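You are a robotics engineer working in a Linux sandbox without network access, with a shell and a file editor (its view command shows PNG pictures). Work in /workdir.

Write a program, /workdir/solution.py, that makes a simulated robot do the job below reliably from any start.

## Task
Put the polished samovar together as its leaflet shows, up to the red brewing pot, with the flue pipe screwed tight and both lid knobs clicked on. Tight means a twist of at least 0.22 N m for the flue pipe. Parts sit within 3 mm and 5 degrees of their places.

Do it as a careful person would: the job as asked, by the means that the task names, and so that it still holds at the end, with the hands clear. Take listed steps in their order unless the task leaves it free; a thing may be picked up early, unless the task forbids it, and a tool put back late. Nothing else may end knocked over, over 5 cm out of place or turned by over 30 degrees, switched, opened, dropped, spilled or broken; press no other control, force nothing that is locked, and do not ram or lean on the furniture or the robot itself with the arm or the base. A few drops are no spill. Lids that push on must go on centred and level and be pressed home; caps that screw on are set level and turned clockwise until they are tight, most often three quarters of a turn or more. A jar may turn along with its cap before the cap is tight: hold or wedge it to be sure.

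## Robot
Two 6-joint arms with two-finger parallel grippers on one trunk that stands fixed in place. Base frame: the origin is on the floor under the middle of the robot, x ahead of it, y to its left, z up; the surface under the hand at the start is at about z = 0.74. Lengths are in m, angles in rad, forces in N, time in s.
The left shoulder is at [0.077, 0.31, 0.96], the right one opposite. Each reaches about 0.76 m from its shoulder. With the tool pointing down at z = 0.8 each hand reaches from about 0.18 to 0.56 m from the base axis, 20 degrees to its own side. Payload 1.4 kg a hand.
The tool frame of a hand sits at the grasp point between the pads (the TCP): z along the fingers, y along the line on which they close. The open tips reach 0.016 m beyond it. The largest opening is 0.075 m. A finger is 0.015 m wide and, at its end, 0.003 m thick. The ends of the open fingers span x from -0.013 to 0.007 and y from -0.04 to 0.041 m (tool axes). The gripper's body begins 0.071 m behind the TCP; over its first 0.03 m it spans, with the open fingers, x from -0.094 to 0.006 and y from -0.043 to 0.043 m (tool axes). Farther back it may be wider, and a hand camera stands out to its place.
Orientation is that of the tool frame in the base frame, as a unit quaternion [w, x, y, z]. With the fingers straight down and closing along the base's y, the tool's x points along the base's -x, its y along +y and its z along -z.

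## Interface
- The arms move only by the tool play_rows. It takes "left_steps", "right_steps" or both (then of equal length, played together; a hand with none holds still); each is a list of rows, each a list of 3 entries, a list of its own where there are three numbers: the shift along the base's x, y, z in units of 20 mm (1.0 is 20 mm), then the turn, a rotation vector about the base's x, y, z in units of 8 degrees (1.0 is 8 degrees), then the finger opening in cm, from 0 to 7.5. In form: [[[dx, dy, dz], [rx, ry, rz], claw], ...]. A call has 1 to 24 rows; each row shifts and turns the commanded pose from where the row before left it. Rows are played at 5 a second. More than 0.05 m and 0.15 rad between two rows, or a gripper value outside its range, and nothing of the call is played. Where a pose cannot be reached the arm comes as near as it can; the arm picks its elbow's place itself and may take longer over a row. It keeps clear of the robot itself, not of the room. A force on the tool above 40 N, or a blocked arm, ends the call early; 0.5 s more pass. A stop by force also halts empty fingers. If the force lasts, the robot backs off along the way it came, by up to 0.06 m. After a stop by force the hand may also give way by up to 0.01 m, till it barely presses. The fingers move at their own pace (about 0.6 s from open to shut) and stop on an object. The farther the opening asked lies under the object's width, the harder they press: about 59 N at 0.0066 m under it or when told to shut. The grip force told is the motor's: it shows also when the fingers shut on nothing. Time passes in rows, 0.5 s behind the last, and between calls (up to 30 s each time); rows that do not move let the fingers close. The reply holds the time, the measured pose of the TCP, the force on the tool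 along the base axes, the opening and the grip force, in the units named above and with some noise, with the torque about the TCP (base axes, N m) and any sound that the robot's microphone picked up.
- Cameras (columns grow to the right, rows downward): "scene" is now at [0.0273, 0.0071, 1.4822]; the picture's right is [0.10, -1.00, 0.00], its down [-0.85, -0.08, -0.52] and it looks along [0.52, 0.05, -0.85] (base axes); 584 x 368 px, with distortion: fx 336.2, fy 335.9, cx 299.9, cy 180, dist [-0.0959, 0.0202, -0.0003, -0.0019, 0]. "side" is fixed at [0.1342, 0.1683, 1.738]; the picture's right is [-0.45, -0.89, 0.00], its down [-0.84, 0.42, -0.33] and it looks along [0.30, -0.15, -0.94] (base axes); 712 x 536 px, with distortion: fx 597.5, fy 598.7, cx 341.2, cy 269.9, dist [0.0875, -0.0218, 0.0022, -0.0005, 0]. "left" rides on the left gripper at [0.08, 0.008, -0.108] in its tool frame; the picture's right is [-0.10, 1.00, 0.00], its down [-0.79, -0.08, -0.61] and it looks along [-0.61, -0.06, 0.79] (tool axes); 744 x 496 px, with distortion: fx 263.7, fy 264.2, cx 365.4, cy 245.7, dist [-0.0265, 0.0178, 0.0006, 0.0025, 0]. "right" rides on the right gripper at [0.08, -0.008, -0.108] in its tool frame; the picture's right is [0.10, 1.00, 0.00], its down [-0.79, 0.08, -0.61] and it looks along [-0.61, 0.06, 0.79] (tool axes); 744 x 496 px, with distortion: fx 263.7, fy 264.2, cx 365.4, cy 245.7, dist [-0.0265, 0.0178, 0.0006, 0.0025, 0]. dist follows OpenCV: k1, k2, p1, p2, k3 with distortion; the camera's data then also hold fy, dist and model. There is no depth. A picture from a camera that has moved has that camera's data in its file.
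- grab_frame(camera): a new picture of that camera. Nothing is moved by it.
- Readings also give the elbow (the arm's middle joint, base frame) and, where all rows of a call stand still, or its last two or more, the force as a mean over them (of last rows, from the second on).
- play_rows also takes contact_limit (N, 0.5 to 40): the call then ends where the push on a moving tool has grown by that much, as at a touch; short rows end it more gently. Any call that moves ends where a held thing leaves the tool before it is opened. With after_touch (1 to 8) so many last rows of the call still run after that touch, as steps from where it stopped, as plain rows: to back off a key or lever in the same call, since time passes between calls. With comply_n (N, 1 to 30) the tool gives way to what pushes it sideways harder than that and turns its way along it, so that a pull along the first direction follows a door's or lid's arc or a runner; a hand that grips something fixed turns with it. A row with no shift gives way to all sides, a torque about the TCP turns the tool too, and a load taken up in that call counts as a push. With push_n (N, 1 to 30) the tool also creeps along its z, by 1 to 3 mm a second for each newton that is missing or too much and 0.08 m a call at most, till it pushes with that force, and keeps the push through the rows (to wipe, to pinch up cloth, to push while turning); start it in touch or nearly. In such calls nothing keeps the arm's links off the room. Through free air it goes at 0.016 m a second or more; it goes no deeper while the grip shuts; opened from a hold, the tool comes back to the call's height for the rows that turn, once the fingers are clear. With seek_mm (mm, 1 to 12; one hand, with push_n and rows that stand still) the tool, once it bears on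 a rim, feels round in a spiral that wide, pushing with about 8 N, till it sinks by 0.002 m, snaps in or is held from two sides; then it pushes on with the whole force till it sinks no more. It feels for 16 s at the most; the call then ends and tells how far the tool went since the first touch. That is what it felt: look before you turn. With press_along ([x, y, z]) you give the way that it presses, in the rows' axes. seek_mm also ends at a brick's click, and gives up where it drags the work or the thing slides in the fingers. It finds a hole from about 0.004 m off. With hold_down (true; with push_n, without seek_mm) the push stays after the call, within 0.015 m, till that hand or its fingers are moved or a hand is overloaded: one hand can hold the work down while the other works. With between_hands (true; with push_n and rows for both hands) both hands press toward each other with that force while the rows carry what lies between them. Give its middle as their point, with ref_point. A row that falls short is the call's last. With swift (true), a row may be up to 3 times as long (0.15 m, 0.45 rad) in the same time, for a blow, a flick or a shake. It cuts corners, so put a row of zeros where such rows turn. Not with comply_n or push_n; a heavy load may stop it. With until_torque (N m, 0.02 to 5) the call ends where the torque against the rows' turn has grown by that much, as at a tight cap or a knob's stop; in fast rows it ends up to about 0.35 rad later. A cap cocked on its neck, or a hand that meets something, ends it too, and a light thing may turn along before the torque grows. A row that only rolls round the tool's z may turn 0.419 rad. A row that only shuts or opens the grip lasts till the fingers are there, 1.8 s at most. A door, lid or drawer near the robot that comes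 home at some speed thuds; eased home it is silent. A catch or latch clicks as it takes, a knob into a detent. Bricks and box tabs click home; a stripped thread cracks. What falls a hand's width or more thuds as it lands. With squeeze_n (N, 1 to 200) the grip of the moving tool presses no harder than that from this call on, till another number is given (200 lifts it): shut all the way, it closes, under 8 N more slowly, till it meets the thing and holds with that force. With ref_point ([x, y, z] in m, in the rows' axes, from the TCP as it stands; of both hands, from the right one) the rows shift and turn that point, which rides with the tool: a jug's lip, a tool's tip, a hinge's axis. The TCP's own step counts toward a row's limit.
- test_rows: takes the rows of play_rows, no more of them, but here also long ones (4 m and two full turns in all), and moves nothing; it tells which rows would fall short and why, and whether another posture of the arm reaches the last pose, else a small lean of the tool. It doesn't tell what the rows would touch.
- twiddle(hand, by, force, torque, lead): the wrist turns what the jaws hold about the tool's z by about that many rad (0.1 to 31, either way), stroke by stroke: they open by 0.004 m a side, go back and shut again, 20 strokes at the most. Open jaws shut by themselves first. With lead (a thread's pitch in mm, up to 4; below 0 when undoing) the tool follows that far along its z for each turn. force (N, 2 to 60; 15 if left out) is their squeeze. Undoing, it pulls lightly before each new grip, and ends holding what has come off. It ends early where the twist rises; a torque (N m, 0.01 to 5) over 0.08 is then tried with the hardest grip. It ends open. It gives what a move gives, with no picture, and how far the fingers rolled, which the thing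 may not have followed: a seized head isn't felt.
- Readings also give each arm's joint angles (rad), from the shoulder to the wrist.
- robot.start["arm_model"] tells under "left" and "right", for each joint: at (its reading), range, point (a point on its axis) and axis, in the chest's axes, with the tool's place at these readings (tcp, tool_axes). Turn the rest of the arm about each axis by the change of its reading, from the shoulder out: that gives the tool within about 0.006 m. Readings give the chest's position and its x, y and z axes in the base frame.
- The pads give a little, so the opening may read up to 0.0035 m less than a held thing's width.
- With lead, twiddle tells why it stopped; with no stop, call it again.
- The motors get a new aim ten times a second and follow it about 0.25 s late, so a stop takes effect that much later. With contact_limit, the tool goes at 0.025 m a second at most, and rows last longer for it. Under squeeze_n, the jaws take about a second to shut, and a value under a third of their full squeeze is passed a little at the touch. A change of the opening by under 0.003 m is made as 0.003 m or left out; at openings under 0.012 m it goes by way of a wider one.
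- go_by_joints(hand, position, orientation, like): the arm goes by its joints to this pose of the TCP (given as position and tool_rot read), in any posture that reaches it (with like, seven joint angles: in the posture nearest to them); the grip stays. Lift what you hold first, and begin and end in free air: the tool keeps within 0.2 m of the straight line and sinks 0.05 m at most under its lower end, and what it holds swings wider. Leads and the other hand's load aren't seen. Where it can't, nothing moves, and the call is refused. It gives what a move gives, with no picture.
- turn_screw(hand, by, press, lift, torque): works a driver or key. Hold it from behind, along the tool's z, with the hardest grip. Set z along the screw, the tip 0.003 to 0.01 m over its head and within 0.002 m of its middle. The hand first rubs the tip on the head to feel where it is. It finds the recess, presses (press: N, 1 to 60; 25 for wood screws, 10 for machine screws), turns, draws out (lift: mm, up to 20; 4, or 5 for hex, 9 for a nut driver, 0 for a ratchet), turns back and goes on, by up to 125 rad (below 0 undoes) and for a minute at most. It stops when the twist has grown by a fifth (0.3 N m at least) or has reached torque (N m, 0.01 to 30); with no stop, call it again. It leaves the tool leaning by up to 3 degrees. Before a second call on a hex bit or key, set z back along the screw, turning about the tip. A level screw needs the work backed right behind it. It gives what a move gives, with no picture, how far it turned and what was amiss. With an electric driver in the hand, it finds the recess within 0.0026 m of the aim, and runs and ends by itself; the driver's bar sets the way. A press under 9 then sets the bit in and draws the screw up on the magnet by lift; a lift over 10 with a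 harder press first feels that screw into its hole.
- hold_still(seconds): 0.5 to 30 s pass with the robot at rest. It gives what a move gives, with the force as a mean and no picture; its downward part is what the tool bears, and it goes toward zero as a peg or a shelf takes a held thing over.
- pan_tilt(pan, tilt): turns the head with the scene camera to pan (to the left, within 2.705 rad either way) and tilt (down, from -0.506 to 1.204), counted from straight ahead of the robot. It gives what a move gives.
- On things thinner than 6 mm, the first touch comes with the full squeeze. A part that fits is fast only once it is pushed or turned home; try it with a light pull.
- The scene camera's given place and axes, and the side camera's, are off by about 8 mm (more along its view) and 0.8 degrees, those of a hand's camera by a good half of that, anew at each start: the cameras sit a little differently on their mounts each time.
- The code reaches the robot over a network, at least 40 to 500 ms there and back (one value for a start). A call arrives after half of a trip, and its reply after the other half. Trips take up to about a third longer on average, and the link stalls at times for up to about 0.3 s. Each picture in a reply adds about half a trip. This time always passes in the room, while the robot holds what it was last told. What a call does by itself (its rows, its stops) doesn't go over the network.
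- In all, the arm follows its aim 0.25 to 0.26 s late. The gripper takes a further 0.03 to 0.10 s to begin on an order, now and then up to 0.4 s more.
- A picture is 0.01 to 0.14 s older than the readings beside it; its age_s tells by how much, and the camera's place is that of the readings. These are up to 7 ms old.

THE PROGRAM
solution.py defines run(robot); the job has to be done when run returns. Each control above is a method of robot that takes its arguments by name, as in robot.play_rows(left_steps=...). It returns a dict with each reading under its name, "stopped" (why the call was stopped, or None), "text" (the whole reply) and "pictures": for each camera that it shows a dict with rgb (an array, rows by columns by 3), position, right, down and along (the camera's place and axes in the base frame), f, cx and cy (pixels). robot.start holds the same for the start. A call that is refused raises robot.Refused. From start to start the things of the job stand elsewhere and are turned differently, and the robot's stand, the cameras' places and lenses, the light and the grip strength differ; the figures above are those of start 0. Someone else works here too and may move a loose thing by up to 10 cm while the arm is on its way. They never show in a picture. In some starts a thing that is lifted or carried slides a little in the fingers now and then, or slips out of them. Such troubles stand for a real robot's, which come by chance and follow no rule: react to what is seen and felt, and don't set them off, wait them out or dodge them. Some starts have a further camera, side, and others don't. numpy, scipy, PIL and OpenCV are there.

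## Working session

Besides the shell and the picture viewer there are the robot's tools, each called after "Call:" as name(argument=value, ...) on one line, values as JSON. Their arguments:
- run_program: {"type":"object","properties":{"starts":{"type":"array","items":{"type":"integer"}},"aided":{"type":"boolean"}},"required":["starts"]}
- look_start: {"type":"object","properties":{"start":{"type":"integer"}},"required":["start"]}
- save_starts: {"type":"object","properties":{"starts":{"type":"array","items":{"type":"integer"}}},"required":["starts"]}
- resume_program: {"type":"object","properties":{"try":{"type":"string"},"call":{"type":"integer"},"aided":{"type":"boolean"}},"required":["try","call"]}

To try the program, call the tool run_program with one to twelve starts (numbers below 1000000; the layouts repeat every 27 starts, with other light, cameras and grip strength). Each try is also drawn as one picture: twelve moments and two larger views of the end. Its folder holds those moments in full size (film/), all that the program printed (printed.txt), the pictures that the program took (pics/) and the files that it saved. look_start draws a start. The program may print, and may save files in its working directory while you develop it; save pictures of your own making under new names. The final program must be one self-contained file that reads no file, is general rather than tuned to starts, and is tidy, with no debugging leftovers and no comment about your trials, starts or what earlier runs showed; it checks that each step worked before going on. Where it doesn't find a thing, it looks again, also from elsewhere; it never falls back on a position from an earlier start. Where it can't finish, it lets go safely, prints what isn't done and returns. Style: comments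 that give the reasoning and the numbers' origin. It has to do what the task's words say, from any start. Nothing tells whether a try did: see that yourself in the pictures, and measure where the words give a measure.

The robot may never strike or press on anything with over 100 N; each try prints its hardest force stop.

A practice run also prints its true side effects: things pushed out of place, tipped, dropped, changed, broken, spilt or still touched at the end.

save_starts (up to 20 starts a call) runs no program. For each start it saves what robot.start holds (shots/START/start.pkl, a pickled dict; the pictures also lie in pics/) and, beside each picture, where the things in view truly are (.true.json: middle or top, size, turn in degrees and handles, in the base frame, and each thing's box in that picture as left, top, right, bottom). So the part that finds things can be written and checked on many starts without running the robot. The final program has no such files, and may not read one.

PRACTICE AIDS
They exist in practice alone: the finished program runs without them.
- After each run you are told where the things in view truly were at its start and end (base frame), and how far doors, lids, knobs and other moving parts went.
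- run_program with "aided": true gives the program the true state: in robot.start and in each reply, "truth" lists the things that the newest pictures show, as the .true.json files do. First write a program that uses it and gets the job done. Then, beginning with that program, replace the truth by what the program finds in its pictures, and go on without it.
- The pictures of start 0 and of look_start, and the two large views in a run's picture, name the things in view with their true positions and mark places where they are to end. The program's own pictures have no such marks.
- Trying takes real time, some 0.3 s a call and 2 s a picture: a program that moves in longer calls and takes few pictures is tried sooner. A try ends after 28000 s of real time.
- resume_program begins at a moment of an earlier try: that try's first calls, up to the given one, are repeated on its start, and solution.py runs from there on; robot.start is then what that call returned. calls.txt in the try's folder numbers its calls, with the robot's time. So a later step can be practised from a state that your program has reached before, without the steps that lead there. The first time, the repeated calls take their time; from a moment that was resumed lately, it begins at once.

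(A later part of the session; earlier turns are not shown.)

```bash
cd /workdir && cat src/d_shapes.py src/h_parts.py
```

```text
# ----------------------------------------------------------------------------
# The parts' shapes (mm), as measured in close views of the hand cameras. Each
# stands on z = 0 and is turned as the leaflet's view from above shows it.
# ----------------------------------------------------------------------------

FORKS = (68, 128)  # along the polishing holder


def tube(finish, knots):
    """Rods through (x, y, z, radius) knots."""
    return [rod(finish, a[:3], b[:3], a[3], b[3]) for a, b in zip(knots, knots[1:])]


def foot_shape():
    plate = [(0, 9), (56, 9), (60, 10.9), (60, 14.8), (42.2, 19.9), (28.3, 26.7), (29, 28.5), (29, 30), (22, 30),
             (22, 38.1), (20.1, 40.1), (4.7, 40.1, STEEL), (4.7, 71, STEEL), (3.7, 72, STEEL), (0, 72)]
    pad = [(0, 0), (5.8, 0), (8.4, 3), (8.4, 10), (0, 10)]
    return Shape(Lathe(BRASS, plate), *(Lathe(BLACK, pad, 46.2 * rot_z(k * np.pi / 3) @ EX) for k in range(6)))


def ring_shape():
    return Shape(Lathe(BRASS, [(23.4, 0), (27, 0), (27, 24), (23.4, 24), (22.8, 22), (22.8, 2)]))


def urn_shape():
    outside = [(6, 7), (28.5, 7), (29.5, 0), (33, 0), (33, 7.6), (48.4, 12.9), (54.7, 21.6), (58.5, 39.7),
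               (58.5, 100.8), (59.2, 101), (59.2, 109), (60, 110), (60, 112)]
    inside = [(r, z, TIN) for r, z in ((56.4, 112), (56.2, 42), (51, 25), (44, 16), (30, 11))] + [(6, 11, BLACK)]
    hook = ([(53.5, 71.8), (77.4, 81.5), (77.4, 97.8), (53.5, 97.8)],
            list(itertools.product((77.4, 84.7), (81.5, 87))), list(itertools.product((84.7, 91), (81.5, 97.8))))
    hooks = [Hull(BRASS, [(sx * x, sy * y, z) for x, z in piece for y in (19.7, 22.3)])
             for piece in hook for sx in (-1, 1) for sy in (-1, 1)]
    barrel = [(0, 21.8), (7.4, 21.8), (9.4, 23.8), (9.4, 46.2), (6.3, 46.2), (5.8, 44.7), (5.8, 25), (0, 25)]
    spout = [(0, -93, 33.5, 3.6), (0, -102.5, 33.5, 3.6), (0, -108.4, 28.6, 3.6), (0, -111.2, 17.3, 3.6)]
    return Shape(Lathe(BRASS, outside + inside), *hooks, Lathe(BRASS, barrel, (0, -86, 0)),
                 rod(BRASS, (0, -56, 33.5), (0, -79, 33.5), 5.1), *tube(BRASS, spout))


def pipe_shape():
    return Shape(Lathe(STEEL, [(0, 20, BLACK), (5, 20, BLACK), (5, 0), (17, 0), (17, 134), (16, 136),
                               (14.4, 136, BLACK), (14.4, 30, BLACK), (0, 30)]))


def handle_shape():
    """Unlike the others it lies along z, with its middle at 0."""
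    half = [(8.5, 7.1), (7.9, 13), (5.7, 18.2)]
    return Shape(Lathe(BLACK, [(0, -27, BRASS), (2.8, -27, BRASS), (2.8, -18.2), *((r, -z) for r, z in half[::-1]),
                               *half, (2.8, 18.2, BRASS), (2.8, 27, BRASS), (0, 27)]))


def key_shape():
    stem = [(0, 0), (3.8, 0), (4.8, 1), (4.8, 19), (8.5, 19), (8.5, 20.7), (4, 23.2), (0, 23.2)]
    loop = [(2.3, -2.4), (7.2, -2.4), (7.2, 2.4), (2.3, 2.4)]
    return Shape(box(BRASS, (-4.1, 4.1), (-2.4, 2.4), (22, 43)), Lathe(BRASS, stem),
                 *(Lathe(BRASS, loop, (x, 0, z), EY) for x, z in ((-8.4, 36.9), (8.4, 36.9), (0, 47.8))))


def lid_shape():
    plate = [(18.4, 9.3), (49, 4), (49, 0), (53, 0), (53, 6), (60, 6), (60, 8.3), (40, 11.6), (22, 16), (22, 26), (18.4, 26)]
    pin = [(0, 9), (6.4, 9), (6.4, 13), (2.6, 13), (2.6, 20.5), (1.9, 21.5), (0, 21.5)]
    return Shape(Lathe(BRASS, plate), Lathe(BRASS, pin, (-44, 0, 0)), Lathe(BRASS, pin, (44, 0, 0)))


def knob_shape():
    return Shape(Lathe(BLACK, [(0, 0), (6.4, 0), (8.6, 7), (8.9, 13), (8.2, 16.5), (4.5, 18.8), (0, 19)]))


def crown_shape():
    return Shape(Lathe(BRASS, [(18.3, 0), (22.9, 0), (22.9, 16.5), (29.4, 19.2), (30, 29), (28.3, 29), (27, 22), (17.7, 22)]))


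def pot_shape():
    outside = [(0, 0), (25, 0), (25, 8.2), (30.9, 15), (33.9, 23), (35.2, 31), (33.3, 40), (29.7, 48), (22, 54.9), (22, 58)]
    inside = [(r, z, TIN) for r, z in ((19, 58), (19, 52), (32, 36), (30, 18), (20, 4), (0, 4))]
    spout = [(-33, 0, 23.6, 7.4), (-45.3, 0, 30.6, 5.4), (-50.4, 0, 46.1, 4.1), (-57.8, 0, 53.6, 3.4)]
    bow = [(x, 0, z, 3.6) for x, z in ((29, 45.5), (44.8, 49.5), (53.9, 45.3), (56.3, 35.3), (53, 27.7), (45.8, 24), (32, 20.6))]
    return Shape(Lathe(RED, outside + inside), *tube(RED, spout), *tube(RED, bow))


def cap_shape():
    return Shape(Lathe(RED, [(0, 0), (16.5, 0), (16.5, 7), (23, 7), (23, 8.4), (13, 13), (4.8, 14.7), (6.3, 18),
                             (7.3, 22), (7.5, 26), (4.4, 28.5), (0, 29)]))


def holder_shape():
    """Its block is at x = 0, and the handles lie in its forks."""
    fork = ((-11.9, -3.7, 23.6), (-3.7, 3.7, 13.6), (3.7, 11.9, 23.6))
    return Shape(box(WOOD, (-24, 160), (-32, 32), (0, 4.5)), box(WOOD, (-19.7, 19.7), (-19.8, 19.8), (4.5, 26)),
                 *(box(WOOD, (x + a, x + b), (sy * 19.7, sy * 23.4), (4.5, top))
                   for a, b, top in fork for x in FORKS for sy in (-1, 1)))


def leaflet_shape():
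    """A board that faces -x and leans back by 28 degrees. Its most colourful drawings serve as marks."""
    def on_board(right, up, out):
        return rot_y(28 * DEG) @ [-out, -right, up]

    def drawing(finish, right, up, half_width, half_height):
        return Hull(finish, [on_board(right + half_width * np.cos(a), up + half_height * np.sin(a), out)
                             for a in np.arange(10) * np.pi / 5 for out in (0, 0.3 + 0.3 * (finish == RED))])
    brass = [(-151, 216, 40, 22), (-50, 233, 14, 12), (50, 227, 14, 14), (-50, 156, 15, 9), (151, 146, 15, 13),
             (49, 43, 17, 27), (151, 61, 24, 24)]
    red = [(49, 80, 10, 10), (151, 61, 14, 14), (-52, 54, 12, 9), (-52, 23, 20, 12), (-152, 68, 7, 7)]
    board = Hull(WHITE, [on_board(*corner) for corner in itertools.product((-210, 210), (3, 302), (0, -5))])
    return Shape(*(drawing(BRASS, *mark) for mark in brass), *(drawing(RED, *mark) for mark in red), rough=[board])


# ----------------------------------------------------------------------------
# The parts, and the ways in which each can be held
# ----------------------------------------------------------------------------

TURNS = 24  # directions round a part's axis that are tried
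PAD = np.array([-1, 0, 7]) * MM  # the middle of a fingertip's pad, in the tool's frame
TIP_CORNERS = np.array([[6.4, 0, 15.4], [-5, 0, 15.4]]) * MM


def turned(T, steps):
    return T @ pose(rot_z(2 * np.pi * steps / TURNS))


class Grip:
    """A way of holding a part; lengths in mm, angles in degrees. The fingers close along the part's y
    and are tilted about it by `tilt`, camera down. On a part that stands their tips end at `height`.
    On one that lies they cross its axis at `height` and end `past` beyond it. The pads may be `aside` of the
    axis, or stay `short` of it. `sides` are the steps by which the grip may be turned round the part; fingers
    that come `askew` turn the part as they shut."""

    def __init__(self, tilt, width, opening, height, past=None, aside=0, short=0, sides=range(TURNS), askew=0, cost=0,
                 axes=np.eye(3)):
        rot = rot_y(-tilt * DEG) @ DOWN
        corners = (TIP_CORNERS - PAD) @ rot.T / MM
        pad = ((-np.sign(tilt) * short, aside, height - corners[:, 2].min()) if past is None
               else (np.sign(tilt) * (past - (np.sign(tilt) * corners[:, 0]).max()), aside, height))
        self.tools = [turned(pose(), side) @ pose(axes) @ pose(rot, np.array(pad) * MM - rot @ PAD) for side in sides]
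        self.askew = pose(rot_z(askew * DEG))
        self.width, self.opening, self.cost = width * MM, opening * MM, cost + abs(askew) / 12


def grips(*size, tilts=(-30, -15, 0, 12, 24, 34, 41, 47, 52), **options):
    return [Grip(tilt, *size, **options) for tilt in tilts]


ACROSS = (0, TURNS // 2)
NEARLY_ACROSS = [side + step for side in ACROSS for step in range(-3, 4)]
ALONG = [square + tilt for square in (-90, 90) for tilt in (-35, -18, 0, 15, 28, 38, 43, 47)]
PIPE_END = Grip(0, 34, 56, 112)
KNOB_SIDES = grips(18, 30, 3.5) + grips(18, 30, 13, past=5, tilts=ALONG, cost=2)
KEY_BOW = [  # by its faces, or by its edges
    *(grip for askew in (0, -15, 15, -30, 30) for grip in grips(4.5, 34, 28, sides=ACROSS, askew=askew)),
    *grips(31.4, 48, 27, sides=(6, 18), cost=1), *grips(31.4, 48, 27, sides=(5, 7, 17, 19), cost=3)]


@dataclasses.dataclass(eq=False)
class Kind:
    name: str
    shape: Shape
    kg: float = 0
    fold: int = TURNS  # how often it looks the same in a full turn
    grips: list = ()
    rests: tuple = (0,)  # the tilts about its x (degrees) in which it can lie on the table, the usual one first
    mix_ups: list = (pose(),)  # the ways round that are hard to tell apart from afar

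    def on_table(self, T, x=0.0, y=0.0):
        """The pose, turned as T, in which it rests on the table with its middle at (x, y)."""
        middle, lowest = apply(T, self.shape.centre), apply(T, self.shape.skin)[:, 2].min()
        return shifted(T, [x - middle[0], y - middle[1], TABLE_Z - lowest])

    def at_rest(self, T):
        """The pose nearest to T in which it rests on the table."""
        tilt = min(self.rests, key=lambda rest: abs(rest * DEG - angle_between(T[:3, 2], EZ)))
        axis = rot_z(bearing(T[:, 2])) @ rot_y(tilt * DEG) @ EZ
        return self.on_table(pose(swing(T[:3, 2], axis) @ T[:3, :3]), *apply(T, self.shape.centre)[:2])

    def ways_to_lie(self, rest):
        """Poses on the table, turned by steps that move its far end by about 15 mm."""
        T = self.on_table(pose(rot_x(rest * DEG)))
        if rest % 180 == 0 and self.fold == TURNS or self in (FOOT, LID):  # their pads and pins hardly show
            return [T]
        span = 2.4 if self is LEAFLET else 2 * np.pi / (1 if rest else self.fold)
        reach = length(apply(T, self.shape.skin)[:, :2]).max()
        return [pose(rot_z(yaw)) @ T for yaw in np.linspace(-span / 2, span / 2, int(span * reach / 0.018) + 4, False)]

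    def alike(self, T):
        """The poses that cannot be told from T."""
        ends = (T, T @ pose(rot_x(np.pi))) if self is HANDLE else (T,)
        return [turned(end, steps) for end in ends for steps in range(0, TURNS, TURNS // self.fold)]


def spins(span, step, first=0):
    return [pose(rot_z(angle * DEG)) for angle in first + np.arange(0, span, step)]


FOOT = Kind("foot", foot_shape(), 1.0, 6, grips(9.4, 35, 50), mix_ups=spins(60, 7.5))  # by its stud
RING = Kind("vent ring", ring_shape(), 0.04, TURNS, grips(54, 75, 5))
URN = Kind("urn", urn_shape(), 0.38, 1, [  # by its wall, away from the brackets
    grip for aside in (-58, 58) for grip in grips(4.5, 30, 90, tilts=(0, 15, 30), aside=aside, sides=NEARLY_ACROSS)],
    mix_ups=spins(360, 180))
PIPE = Kind("flue pipe", pipe_shape(), 0.13, TURNS, grips(34, 48, 112, past=7, tilts=(45, 58, 70, 82)) + [
    grip for height in (24, 68, 112) for grip in grips(34, 44, height, past=6, tilts=ALONG, cost=abs(height - 68) / 80)],
    (90, 0, 180), [pose(), pose(rot_x(np.pi), 136 * MM * EZ)])
HANDLE = Kind("handle", handle_shape(), 0.01, TURNS, [  # by its middle, or by the ends of its pins
    *grips(17, 26, 0, past=6, tilts=ALONG),
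    *(Grip(0, 54, 66, -6.5, axes=rot_x(way * np.pi / 2), cost=1.5) for way in (-1, 1))], (90,))
KEY = Kind("tap key", key_shape(), 0.02, 2, KEY_BOW + grips(31.4, 44, 36.9, past=2.5, tilts=ALONG, sides=(6, 18), cost=4),
           (0, 100), spins(180, 20))
LID = Kind("lid", lid_shape(), 0.13, 2, grips(44, 58, 18), mix_ups=spins(180, 7.5))  # by its collar
KNOB = Kind("lid knob", knob_shape(), 0.005, TURNS, KNOB_SIDES + [  # leaning sideways, by its ends, or standing on its head
    *(Grip(tilt, 18, 28, 7, aside=11 * np.sin(lean * DEG), short=5, axes=rot_x(lean * DEG), cost=2)
      for tilt in (-32, -26) for lean in (-22, -15, 15, 22)),
    *(Grip(0, 19, 30, -4.5, aside=9.5 * way, axes=rot_x(way * np.pi / 2), cost=3) for way in (-1, 1)),
    *grips(17.5, 30, 4.5, past=6, tilts=(-140, -133, 145), cost=3)], (0, 88, 180))
CROWN = Kind("crown", crown_shape(), 0.05, TURNS, grips(60, 75, 16))
POT = Kind("brewing pot", pot_shape(), 0.1, 1, grips(72, 75, 18, sides=NEARLY_ACROSS), mix_ups=spins(360, 180))
CAP = Kind("brewing pot lid", cap_shape(), 0.02, TURNS, [  # by its knob
    *grips(15, 34, 16), *grips(15, 30, 19.5, tilts=(51, 53, 55), short=4, cost=1)])
HOLDER = Kind("polishing holder", holder_shape(), 0, 1, grips(39.5, 56, 11, sides=range(0, TURNS, 6)))  # is only slid
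LEAFLET = Kind("leaflet", leaflet_shape(), fold=1)


class Thing(Body):
    def __init__(self, world, kind):
        super().__init__(world, None, pose(), np.zeros(6), kind.shape)
        world.things.append(self)
        self.kind = kind
        self.found = False
        self.first_place = None
        self.maybe_hidden = False  # it is missing, but may still be where it was
        self.strayed = False  # it has been lost, and may lie in any way
        self.examined = False  # from close by, since it was last found
        self.seat = None  # where it has been put in

    def __str__(self):
        return "the " + self.kind.name

    def set_found(self, found, maybe_hidden=False):
        self.examined, self.seat, self.maybe_hidden = False, None, maybe_hidden
        self.strayed |= not found
        for thing in self.group():
            thing.found = found

    def middle(self):
        return apply(self.pose(), self.shape.centre)

    def skin(self):
        return apply(self.pose(), self.shape.skin)

    def group(self):
        """Itself and all that it carries, the largest first."""
        return sorted((thing for thing in self.world.things if thing.rides_on(self)), key=lambda t: -t.shape.radius)
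```

```bash
cd /workdir; cat src/k_work.py src/m_job.py
```

```text
# ----------------------------------------------------------------------------
# Picking and placing
# ----------------------------------------------------------------------------

PARKED = np.array([1.3, -0.1, 1.75, 1.2, 0, 0])  # out to the side, clear of the table and of the head's view
OVERLOOK = np.array([-0.5, 0.1, 1.6, 1.2, 0, 0])  # high over the middle of the table


def clearing(tool, thing):
    """How far the tool has to rise for its fingertips to be just above the thing."""
    return (thing.skin() @ way_in(tool)).max() - (apply(tool, TIP_CORNERS) @ way_in(tool)).min() + 6 * MM


class Hands:
    def __init__(self, robot):
        self.robot, self.world = robot, World()
        self.arms = [Arm(robot, self.world, side) for side in SIDES]
        self.eyes = Eyes(robot, self.world)
        self.busy = []  # the arm at work, and the other if it is watching

    def other(self, arm):
        return next(each for each in self.arms if each is not arm)

    def missing(self):
        return [thing for thing in self.world.things if not thing.found]

    def expect_all(self):
        for thing in self.missing():
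            raise Setback(f"{thing} has been moved")

    def go(self, arm, posture):
        if slack(posture) < 0 or not (way := Space(arm).way_to(posture)):
            raise Setback(f"the {arm.side} arm finds no way")
        arm.follow(way, 25 * MM if arm.held else 35 * MM)

    def park(self, arm):
        if np.abs(arm.q - arm.mirrored(PARKED)).max() > 0.15:
            self.go(arm, arm.mirrored(PARKED))

    def travel(self, arm, T):
        self.park(self.other(arm))
        self.busy = [arm]
        self.go(arm, arm.posture(T))

    def watch(self, thing, T, tools):
        """One camera is unsure of distance. So the other hand looks at `thing`, at T, from another side,
        where it is out of the way of a hand that works at the poses `tools`."""
        arm, other = self.busy[0], self.other(self.busy[0])
        blocking = [item for tool in tools for item in arm.shapes(arm.posture(tool))]
        _, view = viewpoint([other], thing, T, 55 * DEG, [arm.camera.pose()[:3, 3]], blocking)
        if view is not None and (way := Space(other).way_to(other.posture(view))):
            other.follow(way, 35 * MM)
            self.busy = [arm, other]

    def grasp(self, thing, move):
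        arm, grip = move.arm, move.grip

        def tool(height):
            T = thing.pose() @ grip.askew @ move.tool
            return shifted(T, height * way_in(T))

        # The fingers take their new opening at once, so they must have room for that where they are.
        space = Space(arm)
        if min(space.gaps(arm.q, each, 6 * MM).min() for each in np.linspace(arm.opening, grip.opening, 6)) < 5 * MM:
            self.park(arm)
        arm.opening, clear = grip.opening, clearing(tool(0), thing)
        self.travel(arm, tool(max(HOVER, clear)))
        self.world.loosen(thing, spread((0.7, 0.7, 0), (0, 0, 1)), pose(at=thing.middle()))
        self.eyes.take_stock(self.eyes.picture(arm), within=0.33)
        self.expect_all()
        for _ in range(3):
            arm.settle(tool(clear), within=1.2 * MM)
            self.eyes.check([arm], thing)
            if length((tool(clear) - arm.pose())[:2, 3]) < 2 * MM:
                break
        arm.settle(tool(0), within=1 * MM)
        arm.set_opening(max(grip.width - 10 * MM, 0), step=8 * MM)
        if abs(arm.width + 1 * MM - grip.width) > 3 * MM:
            arm.set_opening(grip.opening)
            thing.examined = False
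            raise Setback(f"the fingers have not got hold of {thing}")
        self.take_hold(arm, thing, grip)
        thing.local = thing.local @ grip.askew

    def pick(self, thing, move):
        """Takes `thing`, unless it is in the hand already, and lifts it clear."""
        if move.arm.held is not thing:
            self.grasp(thing, move)
            self.rise(move.arm, HOVER)
            self.eyes.look([move.arm], thing)

    def take_hold(self, arm, thing, grip):
        self.world.attach(thing, arm)
        self.world.loosen(thing, spread((0.4, 1.5, 0.4), (2.5, 1, 2.5)), arm.pose() @ pose(at=PAD))
        arm.held, arm.grip, arm.load, arm.opening = thing, grip, thing.kind.kg, 0

    def let_go(self, arm, parent):
        thing = arm.held
        self.world.attach(thing, parent)
        self.world.loosen(thing, spread(1, 2))
        arm.held, arm.load = None, 0.0
        arm.follow([arm.q], 5 * MM)  # without the load the arm would spring up
        arm.opening = arm.width
        arm.set_opening(arm.grip.opening, step=15 * MM)

    def rise(self, arm, by):
        """Lifts the hand, as far as it has room."""
        for share in (1, 0.85, 0.7, 0.4):
            T = shifted(arm.pose(), share * by * way_in(arm.pose()))
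            if slack(arm.posture(T)) > 0.02:
                return arm.glide(T)

    def leave(self, arm, under=None, fast=False):
        """Lets go of the held thing, draws back, and sees that it has stayed, unless it is `fast`."""
        thing = arm.held
        self.let_go(arm, under)
        if under:
            self.world.loosen(under.root(), spread((0.5, 0.5, 0), (0, 0, 0.5)))
        else:
            self.rests(thing)
        self.rise(arm, max(HOVER, clearing(arm.pose(), thing) + 6 * MM))
        (self.eyes.look if fast else self.eyes.check)(self.busy, thing, under)

    def rests(self, thing):
        """Takes it as known that `thing` rests on the table."""
        level = pose(at=thing.middle())
        self.world.loosen(thing, spread((0, 0, 2), (2, 2, 0)), level)
        self.world.insist(None, thing, thing.kind.at_rest(thing.pose()), spread((999, 999, 0.3), (0.2, 0.2, 999)), level)

    def lower(self, arm, goal, under=None, entry=0.0, proud=0.0):
        """Brings the held thing down to the pose `goal()`, on the part `under` or on the table. It meets
        that part `entry` m above this pose, and comes to rest `proud` m above it."""
        thing = arm.held

        def tool(height, aside=0, steps=0):
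            return shifted(turned(goal(), steps), height * EZ + aside) @ inverse(thing.local)

        def miss():
            return (thing.pose() - goal())[:3, 3]

        self.expect_all()
        self.travel(arm, tool(entry + 20 * MM))
        swept = [tool(0, 0, steps) for steps in range(0, TURNS, 2 if arm.grip is PIPE_END else TURNS)]
        self.watch(thing, shifted(goal(), entry * EZ),
                   [arm.pose()] + [T for T in swept + [tool(55 * MM)] if slack(arm.posture(T)) > 0])
        self.eyes.look(self.busy, thing, under)
        self.expect_all()
        for attempt in range(7):
            aside = min(attempt, 1) * 1.3 * MM * rot_z(2.4 * attempt) @ EX
            for _ in range(4):
                arm.settle(tool(entry + 5 * MM, aside), within=0.6 * MM if under else 3 * MM)
                self.eyes.look(self.busy, thing, under)
                if length((miss() - aside)[:2]) < 0.8 * MM or not under:
                    break
            # The arm is soft, so a step that is blocked presses with a few newtons only.
            height, last = miss()[2], FAR
            while height > proud + 0.8 * MM and last - height > 1.5 * MM:
                arm.glide(tool(max(height - 7 * MM, proud - 1.5 * MM), aside), pace=3 * MM)
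                height, last = miss()[2], height
            arm.bear_down(3)
            if miss()[2] > proud + 2 * MM:
                self.world.loosen(thing, spread(1, 1.5))
                pictures, _ = self.eyes.look(self.busy, thing, under)
                if attempt == 1 and under and under.kind in (URN, LID):  # they may have been turned unnoticed
                    self.eyes.tell_turn(pictures, under, spins(85, 6, first=-42), to_beat=2.5)
            if miss()[2] < proud + (2.5 if under else 8) * MM:
                return
        raise Setback(f"{thing} does not go in")

    def click_on(self, arm):
        """Presses a knob ever harder till it is heard to snap. Push fits take up to 25 N."""
        for push in range(8, 33, 4):
            if "snap" not in self.world.heard:
                arm.bear_down(push)
        arm.bear_down(2)
        return "snap" in self.world.heard

    def screw_tight(self, arm, goal, under):
        """Turns the pipe clockwise, stroke by stroke, till its twist is well over the 0.22 N m asked for."""
        pipe, twists = arm.held, [0.07]  # the wrist's own friction, in N m, which the median will tell better

        def rolled(T, angle):
            axis = pose(at=goal()[:3, 3])
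            return axis @ pose(rot_z(angle)) @ inverse(axis) @ T

        # Pushing down starts the thread. Once the twist rises, a harder push keeps the foot from
        # turning on the table; if it turns even so, the twist that it keeps up has to do.
        stiff = strained = 0
        for _ in range(12):
            T = arm.pose()
            while slack(arm.posture(T := rolled(T, -0.07 if stiff else -0.3))) > REACH_SLACK:
                T[2, 3] = arm.pose()[2, 3]
                arm.glide(T, push=15 + 2 * strained if stiff else 7)
                twist = arm.reply[arm.side + "_moment"][2]
                twists += [twist] * (twist < 0.2)
                twist -= np.median(twists)
                stiff = 4 if twist > 0.12 else max(stiff - 1, 0)
                strained += twist > 0.27
                if twist > 0.38 or strained > 5:
                    return arm.bear_down(2)
            self.let_go(arm, under)
            back = [arm.pose()]
            while slack(arm.posture(T := rolled(back[-1], 0.15))) > REACH_SLACK:
                back.append(T)
            arm.follow([arm.posture(T) for T in back], 10 * MM)
            self.world.loosen(under, spread((1, 1, 0), (0, 0, 1)))
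            self.eyes.look(self.busy, pipe, under.group()[0])
            turn = bearing(back[-1][:, 0]) - bearing(arm.grip.tools[0][:, 0])
            arm.settle(pose(rot_z(turn), np.r_[goal()[:2, 3], pipe.pose()[2, 3]]) @ arm.grip.tools[0], within=1 * MM)
            arm.set_opening(0)
            self.take_hold(arm, pipe, arm.grip)
        raise Setback("the flue pipe does not get tight")


# ----------------------------------------------------------------------------
# The job
# ----------------------------------------------------------------------------

class Seat:
    """Where a part belongs (mm), in the frame of the part `on` that centres it. They meet `entry` mm above
    that, and the part stands `proud` till it is fastened."""

    def __init__(self, kind, on, at, entry, proud=0, rot=np.eye(3), grips=None):
        self.kind, self.on, self.rot, self.grips = kind, on, rot, grips
        self.at, self.entry, self.proud = np.array(at) * MM, entry * MM, proud * MM


SEATS = [  # in the leaflet's order
    Seat(RING, FOOT, (0, 0, 30), 10),
    Seat(URN, FOOT, (0, 0, 47), 18),
    Seat(PIPE, FOOT, (0, 0, 58), 14, proud=8, grips=[PIPE_END]),
    Seat(HANDLE, URN, (81, 0, 89.8), 11, rot=rot_x(np.pi / 2)),
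    Seat(HANDLE, URN, (-81, 0, 89.8), 11, rot=rot_x(np.pi / 2)),
    Seat(KEY, URN, (0, -86, 27.2), 19),
    Seat(LID, PIPE, (0, 0, 95), 32),
    Seat(KNOB, LID, (44, 0, 13), 8.5, proud=1.5, grips=KNOB_SIDES),
    Seat(KNOB, LID, (-44, 0, 13), 8.5, proud=1.5, grips=KNOB_SIDES),
    Seat(CROWN, PIPE, (0, 0, 121), 15),
    Seat(POT, CROWN, (0, 0, 22), 7),
    Seat(CAP, POT, (0, 0, 51), 7),
]


class Job(Survey):
    def __init__(self, robot):
        super().__init__(robot)
        self.loose = [thing for thing in self.world.things if thing.kind.kg]
        self.site = None
        self.ghost = []  # clouds of points where the samovar is going to stand

    def on_table(self, margin, nearest):
        """Spots that are `margin` inside the table's edges, and at least `nearest` ahead of the robot."""
        return GRID[np.all([GRID @ out < edge - margin for out, edge in self.world.table_edges], 0) & (GRID[..., 0] >= nearest)]

    def free_places(self, thing, rests):
        """Poses on the table, tilted by `rests`, in which `thing` has room: a list for each spot, the handiest first."""
        others = [other.skin() for other in self.world.things if other is not thing]
        taken = cKDTree(thinned(np.vstack(others + self.world.clutter + self.ghost)[:, :2], 5 * MM))
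        lies = [thing.kind.on_table(pose(rot_x(rest * DEG))) for rest in rests]
        radius = max(length(apply(T, thing.shape.coarse_skin)[:, :2]).max() for T in lies)
        grid = self.on_table(0.7 * radius + 15 * MM, 0.26)
        room = taken.query(grid)[0]
        # An arm works best about 0.33 m from its shoulder.
        reach = np.min([length(grid - shoulder(side)[:2]) for side in SIDES], 0)
        merit = np.where(room > 25 * MM, np.minimum(room, radius + 0.06) - 2 * np.square(reach - 0.33), -FAR)
        while merit.max() > -FAR:
            spot = np.r_[grid[merit.argmax()], 0]
            merit[length(grid - spot[:2]) < 0.05] = -FAR
            poses = [turned(pose(at=spot), steps) @ T for T in lies for steps in range(0, TURNS, 2)]
            yield [each for each in poses if taken.query(apply(each, thing.shape.coarse_skin)[:, :2])[0].min() > 14 * MM]

    def shift(self, thing, move):
        """Carries out a move that ends on the table."""
        self.pick(thing, move)
        self.lower(move.arm, lambda: move.goal)
        self.leave(move.arm)

    def stopover(self, planner, onward):
        """The best move to a free place, counting the cost `onward(pose)` of going on from there."""
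        thing, best, spots = planner.thing, Move(), 0
        picks, rests = planner.picks(), thing.kind.rests
        if abs(angle_between(thing.pose()[:3, 2], EZ) - rests[0] * DEG) < 20 * DEG and thing.parent not in self.arms:
            rests = rests[:1]
        # What stands on its head is laid over as far as a hand can lean, and falls the rest of the way.
        for poses in self.free_places(thing, np.minimum(rests, 100)) if picks else ():
            for T in poses:
                move = planner.best(picks, [T] if T[2, 2] > 0.9 else thing.kind.alike(T))
                if move.cost < best.cost and (cost := move.cost + onward(move.goal)) < best.cost:
                    best = dataclasses.replace(move, cost=cost)
            spots += bool(best)
            if best.cost < picks[0].cost + 3 * spots:
                break
        return best

    def free_hands(self, but=None):
        for arm in self.arms:
            if arm.held and arm.held is not but:
                self.set_aside(arm.held)

    def holder_places(self):
        """The poses to which the holder may be slid: well within 5 cm and 30 degrees of where it was found."""
        middle = pose(at=self.the(HOLDER).middle())
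        return [shifted(middle, 36 * MM * way[:3, 0]) @ pose(rot_z(turn * DEG)) @ inverse(middle) @ self.the(HOLDER).pose()
                for way in spins(360, 30) for turn in (-18, 0, 18)]

    def slide_holder(self, thing):
        """Slides the holder, to bring `thing` on it within reach, or else to clear the way to `thing`."""
        holder, planner = self.the(HOLDER), Planner(thing, but=self.world.things)
        load = [each for each in holder.group() if each is not thing]
        others = [each for each in self.world.things if not each.rides_on(holder)]

        def start(T):
            return T @ thing.local if thing.parent is holder else thing.pose()

        def met(T):
            return [other for other in others if holder.shape.distance(apply(inverse(T), other.skin()), 12 * MM).min() < 12 * MM]

        def cost(T):
            moved = [apply(T @ inverse(holder.pose()), each.skin()) for each in load]
            return Planner(thing, but=[holder, *self.loose], also=moved).pick_cost(start(T)) + len(met(T))

        places = [T for T in self.holder_places if planner.picks(start(T))
                  and all(other in self.loose and other is not thing for other in met(T))]
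        if not places or cost(goal := min(places, key=cost)) == np.inf and thing in others:
            raise Setback(f"no hand can get at {thing}")
        for other in met(goal):
            self.set_aside(other, 1)
        move = self.prepare(holder, [goal])
        self.grasp(holder, move)
        move.arm.glide(goal @ inverse(holder.local), pace=3 * MM)
        self.leave(move.arm)

    def make_way(self, thing, depth):
        """Sets aside a part that keeps the hands from `thing`."""
        near = sorted((other for other in self.loose if other is not thing),
                      key=lambda other: length(other.middle() - thing.middle()))[:5]
        for group in (group for count in (1, 2) for group in itertools.combinations(near, count)):
            if depth < 2 and Planner(thing, but=group).picks():
                return self.set_aside(group[0], depth + 1)
        if depth or thing.kind is HOLDER:
            raise Setback(f"no hand can get at {thing}")
        self.slide_holder(thing)

    def set_aside(self, thing, depth=0):
        self.free_hands(but=thing)
        for _ in range(2):
            if not Planner(thing).picks():
                self.make_way(thing, depth)
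        if not (move := self.stopover(Planner(thing), Planner(thing, also=self.ghost).pick_cost)):
            raise Setback(f"there is no room to set {thing} aside")
        self.shift(thing, move)

    def prepare(self, thing, goals, rise=HOVER, grips=None):
        """A move that takes `thing` to one of `goals`, with one of `grips`. If there is none, makes one
        possible: by setting the thing down elsewhere to grip it anew, or by clearing away what is in the way."""
        def direct(start=None):
            return planner.best(planner.picks(start, grips), goals, rise)

        self.free_hands(but=thing)
        for _ in range(4):
            planner = Planner(thing)
            if not planner.picks():
                self.make_way(thing, 0)
            elif move := direct():
                return move
            elif thing in self.loose and (move := self.stopover(planner, lambda T: direct(T).cost)):
                self.shift(thing, move)
            else:
                break
        raise Setback(f"no hand can take {thing} to its place")

    def choose_site(self):
        """The urn's pose over the table: with its tap to the robot, in reach of both arms, and where
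        the fewest parts have to make way."""
        def in_the_way(site):
            outline = cKDTree(apply(site, URN.shape.coarse_skin)[:, :2])
            near = [thing for thing in self.loose if thing.kind not in (FOOT, RING, URN)
                    and outline.query(thing.middle()[:2])[0] < 40 * MM]
            return len({*near, *self.lying_on(site)})

        def nearer_shoulder(point):
            return min(map(shoulder, SIDES), key=lambda each: length(point - each))[:2]

        # The foot's pads lie 46 mm from its middle. To screw the pipe, a hand has to point straight
        # down at z = 0.93, which it can up to 0.42 m from its shoulder.
        spots = self.on_table(56 * MM, 0.32)
        reach = length(spots - nearer_shoulder(self.the(PIPE).middle() + 0.1 * EY))
        costs = np.square((spots - [0.34, 0.03]) / [0.06, 0.07]).sum(1) + 300 * np.maximum(reach - 0.4, 0)
        facing = nearer_shoulder(self.the(HOLDER).middle())
        sites = [(costs[k], pose(rot_z(bearing(facing - spots[k]) + np.pi / 2), (*spots[k], TABLE_Z))) for k in costs.argsort()[:450:3]]
        return min(sites, key=lambda site: site[0] + in_the_way(site[1]))[1]

    def lying_on(self, site):
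        return [thing for thing in self.loose if thing.kind is not FOOT
                and length(apply(thing.pose(), thing.shape.coarse_skin)[:, :2] - site[:2, 3]).min() < 74 * MM]

    def place_foot(self):
        foot, self.ghost = self.the(FOOT), []
        self.free_hands(but=foot)
        self.site = site = self.choose_site()
        self.ghost = [apply(site, kind.shape.skin + height * MM * EZ) for kind, height in ((URN, 47), (POT, 201))]
        for thing in self.lying_on(site):
            self.set_aside(thing)
        self.shift(foot, self.prepare(foot, FOOT.alike(site)))
        self.loose.remove(foot)

    def clear_round_site(self):
        """Sets aside the parts that the hands could hardly get at once the urn stands."""
        for thing in self.loose:
            if thing.kind is not URN and length(thing.middle() - self.the(FOOT).middle()) < 0.2:
                now, later = (Planner(thing, but=self.loose, also=also).picks() for also in ((), self.ghost))
                if now and (len(later) < len(now) / 6 or later[0].cost > now[0].cost + 2):
                    self.set_aside(thing)

    def stand_ready(self, thing, seat):
        """Stands `thing` upright where a hand can take it to its seat with the grip that this needs."""
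        def ready(start=None):
            return planner.best(planner.picks(start, seat.grips), thing.kind.alike(self.pose_of(seat)), seat.entry + 20 * MM)

        for _ in range(3):
            planner = Planner(thing)
            if ready():
                return
            good = (poses for poses in self.free_places(thing, [0]) if poses and ready(poses[0]))
            self.shift(thing, self.prepare(thing, sum(itertools.islice(good, 3), [])))
            self.examine(thing)
        raise Setback(f"{thing} does not stay upright")

    def pose_of(self, seat):
        """The urn is turned to suit the foot's six pads, and every later part to suit the urn."""
        yaw = bearing(self.the(URN).pose()[:, 0])
        if seat.kind in (RING, URN):
            yaw = bearing(self.site[:, 0])
            yaw += wrap(bearing(self.the(FOOT).pose()[:, 0]) - yaw, np.pi / 3)
        at = apply(self.the(seat.on).pose(), seat.at)
        if seat.kind in (POT, CAP):  # half way back to the samovar's axis, or errors would add up along the stack
            at[:2] = (at + self.the(PIPE).middle())[:2] / 2
        return pose(rot_z(yaw) @ seat.rot, at)

    def nearest_fit(self, thing, seat):
        return min(thing.kind.alike(self.pose_of(seat)), key=lambda T: length(change_between(T, thing.pose())))

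    def sits(self, thing, seat):
        """Whether it is well within the 3 mm and 5 degrees asked for."""
        off = change_between(self.nearest_fit(thing, seat), thing.pose())
        turn = off[3:5] if thing.kind.fold == TURNS else off[3:]
        return length(off[:3]) < 2.4 * MM and length(turn) < 3.7 * DEG

    def bring(self, thing, seat):
        """Puts `thing` into its seat, and keeps hold of it."""
        kind, self.world.heard = thing.kind, ""
        if kind is URN:
            self.clear_round_site()
        if kind is PIPE:
            self.stand_ready(thing, seat)
        turns = kind.alike(pose())
        if kind is KEY and not any(pick.grip in KEY_BOW for pick in Planner(thing, but=self.loose).picks()):
            turns = spins(360, 15)  # it has fallen over: it goes in at any angle, and is turned at the next attempt
        move = self.prepare(thing, self.pose_of(seat) @ turns, seat.entry + 20 * MM, seat.grips)
        turn = min(turns, key=lambda T: np.abs(self.pose_of(seat) @ T - move.goal).sum())
        self.pick(thing, move)
        self.lower(move.arm, lambda: self.pose_of(seat) @ turn, self.the(seat.on), seat.entry, seat.proud)
        thing.seat = seat

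    def fit(self, seat):
        under = self.the(seat.on)
        thing = min((thing for thing in self.loose if thing.kind is seat.kind),
                    key=lambda thing: (thing.parent not in self.arms, length(thing.middle() - self.pose_of(seat)[:3, 3])))
        if not thing.seat:
            self.bring(thing, seat)
        elif picks := Planner(thing).picks(grips=seat.grips):
            self.grasp(thing, picks[0])
        else:
            raise Setback(f"no hand can get at {thing} in its seat")
        arm, fast = thing.parent, thing.kind is PIPE
        if thing.kind is PIPE:
            self.screw_tight(arm, lambda: self.pose_of(seat), under)
            # The last turn may have taken the foot along, with the urn or without it.
            self.world.loosen(under, spread((6, 6, 0), 0))
            self.world.loosen(self.the(URN), spread(0, (0, 0, 8)))
            self.eyes.tell_turn([self.eyes.picture(each) for each in self.busy], under, spins(115, 6, first=-66))
        if thing.kind is KNOB:
            fast = self.click_on(arm)
        self.leave(arm, under, fast)
        if not fast and not self.sits(thing, seat):
            thing.seat = None
            raise Setback(f"{thing} does not sit right")
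        # Now its seat tells its height and tilt better than the pictures do.
        self.world.loosen(thing, spread(0.7, 1))
        self.world.insist(under, thing, self.nearest_fit(thing, seat),
                          spread((0.4 if fast else 1.5,) * 2 + (0.3,), (0.3, 0.3, 999)), pose(at=thing.middle()))
        self.loose.remove(thing)

    def look_in_seat(self, seat, picture, thing):
        """A part that is not on the table may have fallen into its seat."""
        if seat and not thing.found and thing.kind is seat.kind:
            under, before = self.the(seat.on), self.world.state()
            self.world.reset(thing, under, inverse(under.pose()) @ shifted(self.pose_of(seat), seat.proud / 2 * EZ), spread(3, 5))
            if self.eyes.tell_turn([picture], thing, thing.kind.mix_ups) <= 0:
                return self.world.restore(before)
            thing.set_found(True)
            thing.seat = seat if seat.proud else None

    def back_off(self):
        """Gets the hand clear after a setback. It keeps what it carries, but lifts nothing that may be fastened."""
        for arm in self.busy[:1]:
            arm.balked.append(arm.pose())
            with contextlib.suppress(Setback):
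                arm.send([arm.command])  # fingers that are empty now shut
            if arm.has_dropped():
                arm.held.set_found(False)
                self.let_go(arm, None)
            elif arm.held and (arm.held.seat or arm.held.kind is HOLDER):
                self.let_go(arm, arm.held.seat and self.the(arm.held.seat.on))
            with contextlib.suppress(Setback):
                self.park(self.other(arm))
            if arm.pose()[2, 3] < 1.03:
                self.rise(arm, 60 * MM)

    def persist(self, seat=None):
        """Does one step of the leaflet, as often as it takes. The first step, without a seat, is the foot's."""
        for attempt in range(8):
            try:
                if attempt:
                    self.back_off()
                if attempt or seat:
                    self.eyes.glance()
                if self.missing():
                    self.find_all(functools.partial(self.look_in_seat, seat))
                for thing in sorted(self.loose, key=lambda thing: thing.middle()[1]):
                    if not thing.examined:
                        self.examine(thing)
                return self.fit(seat) if seat else self.place_foot()
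            except Setback as setback:
                print(f"Trying again: {setback}")
        raise Stuck("too many setbacks")

    def withdraw(self):
        """Sets down what is held, and parks the arms."""
        self.ghost = []
        for attempt in range(5):
            with contextlib.suppress(Setback):
                if attempt or self.loose:
                    self.back_off()
                self.free_hands()
                for arm in self.busy[::-1] + self.arms:
                    self.park(arm)
                return


def run(robot):
    job = Job(robot)
    try:
        for seat in [None, *SEATS]:
            job.persist(seat)
    except Stuck as reason:
        print(f"Giving up: {reason}. Not fitted: {', '.join(map(str, job.loose))}.")
    job.withdraw()
```

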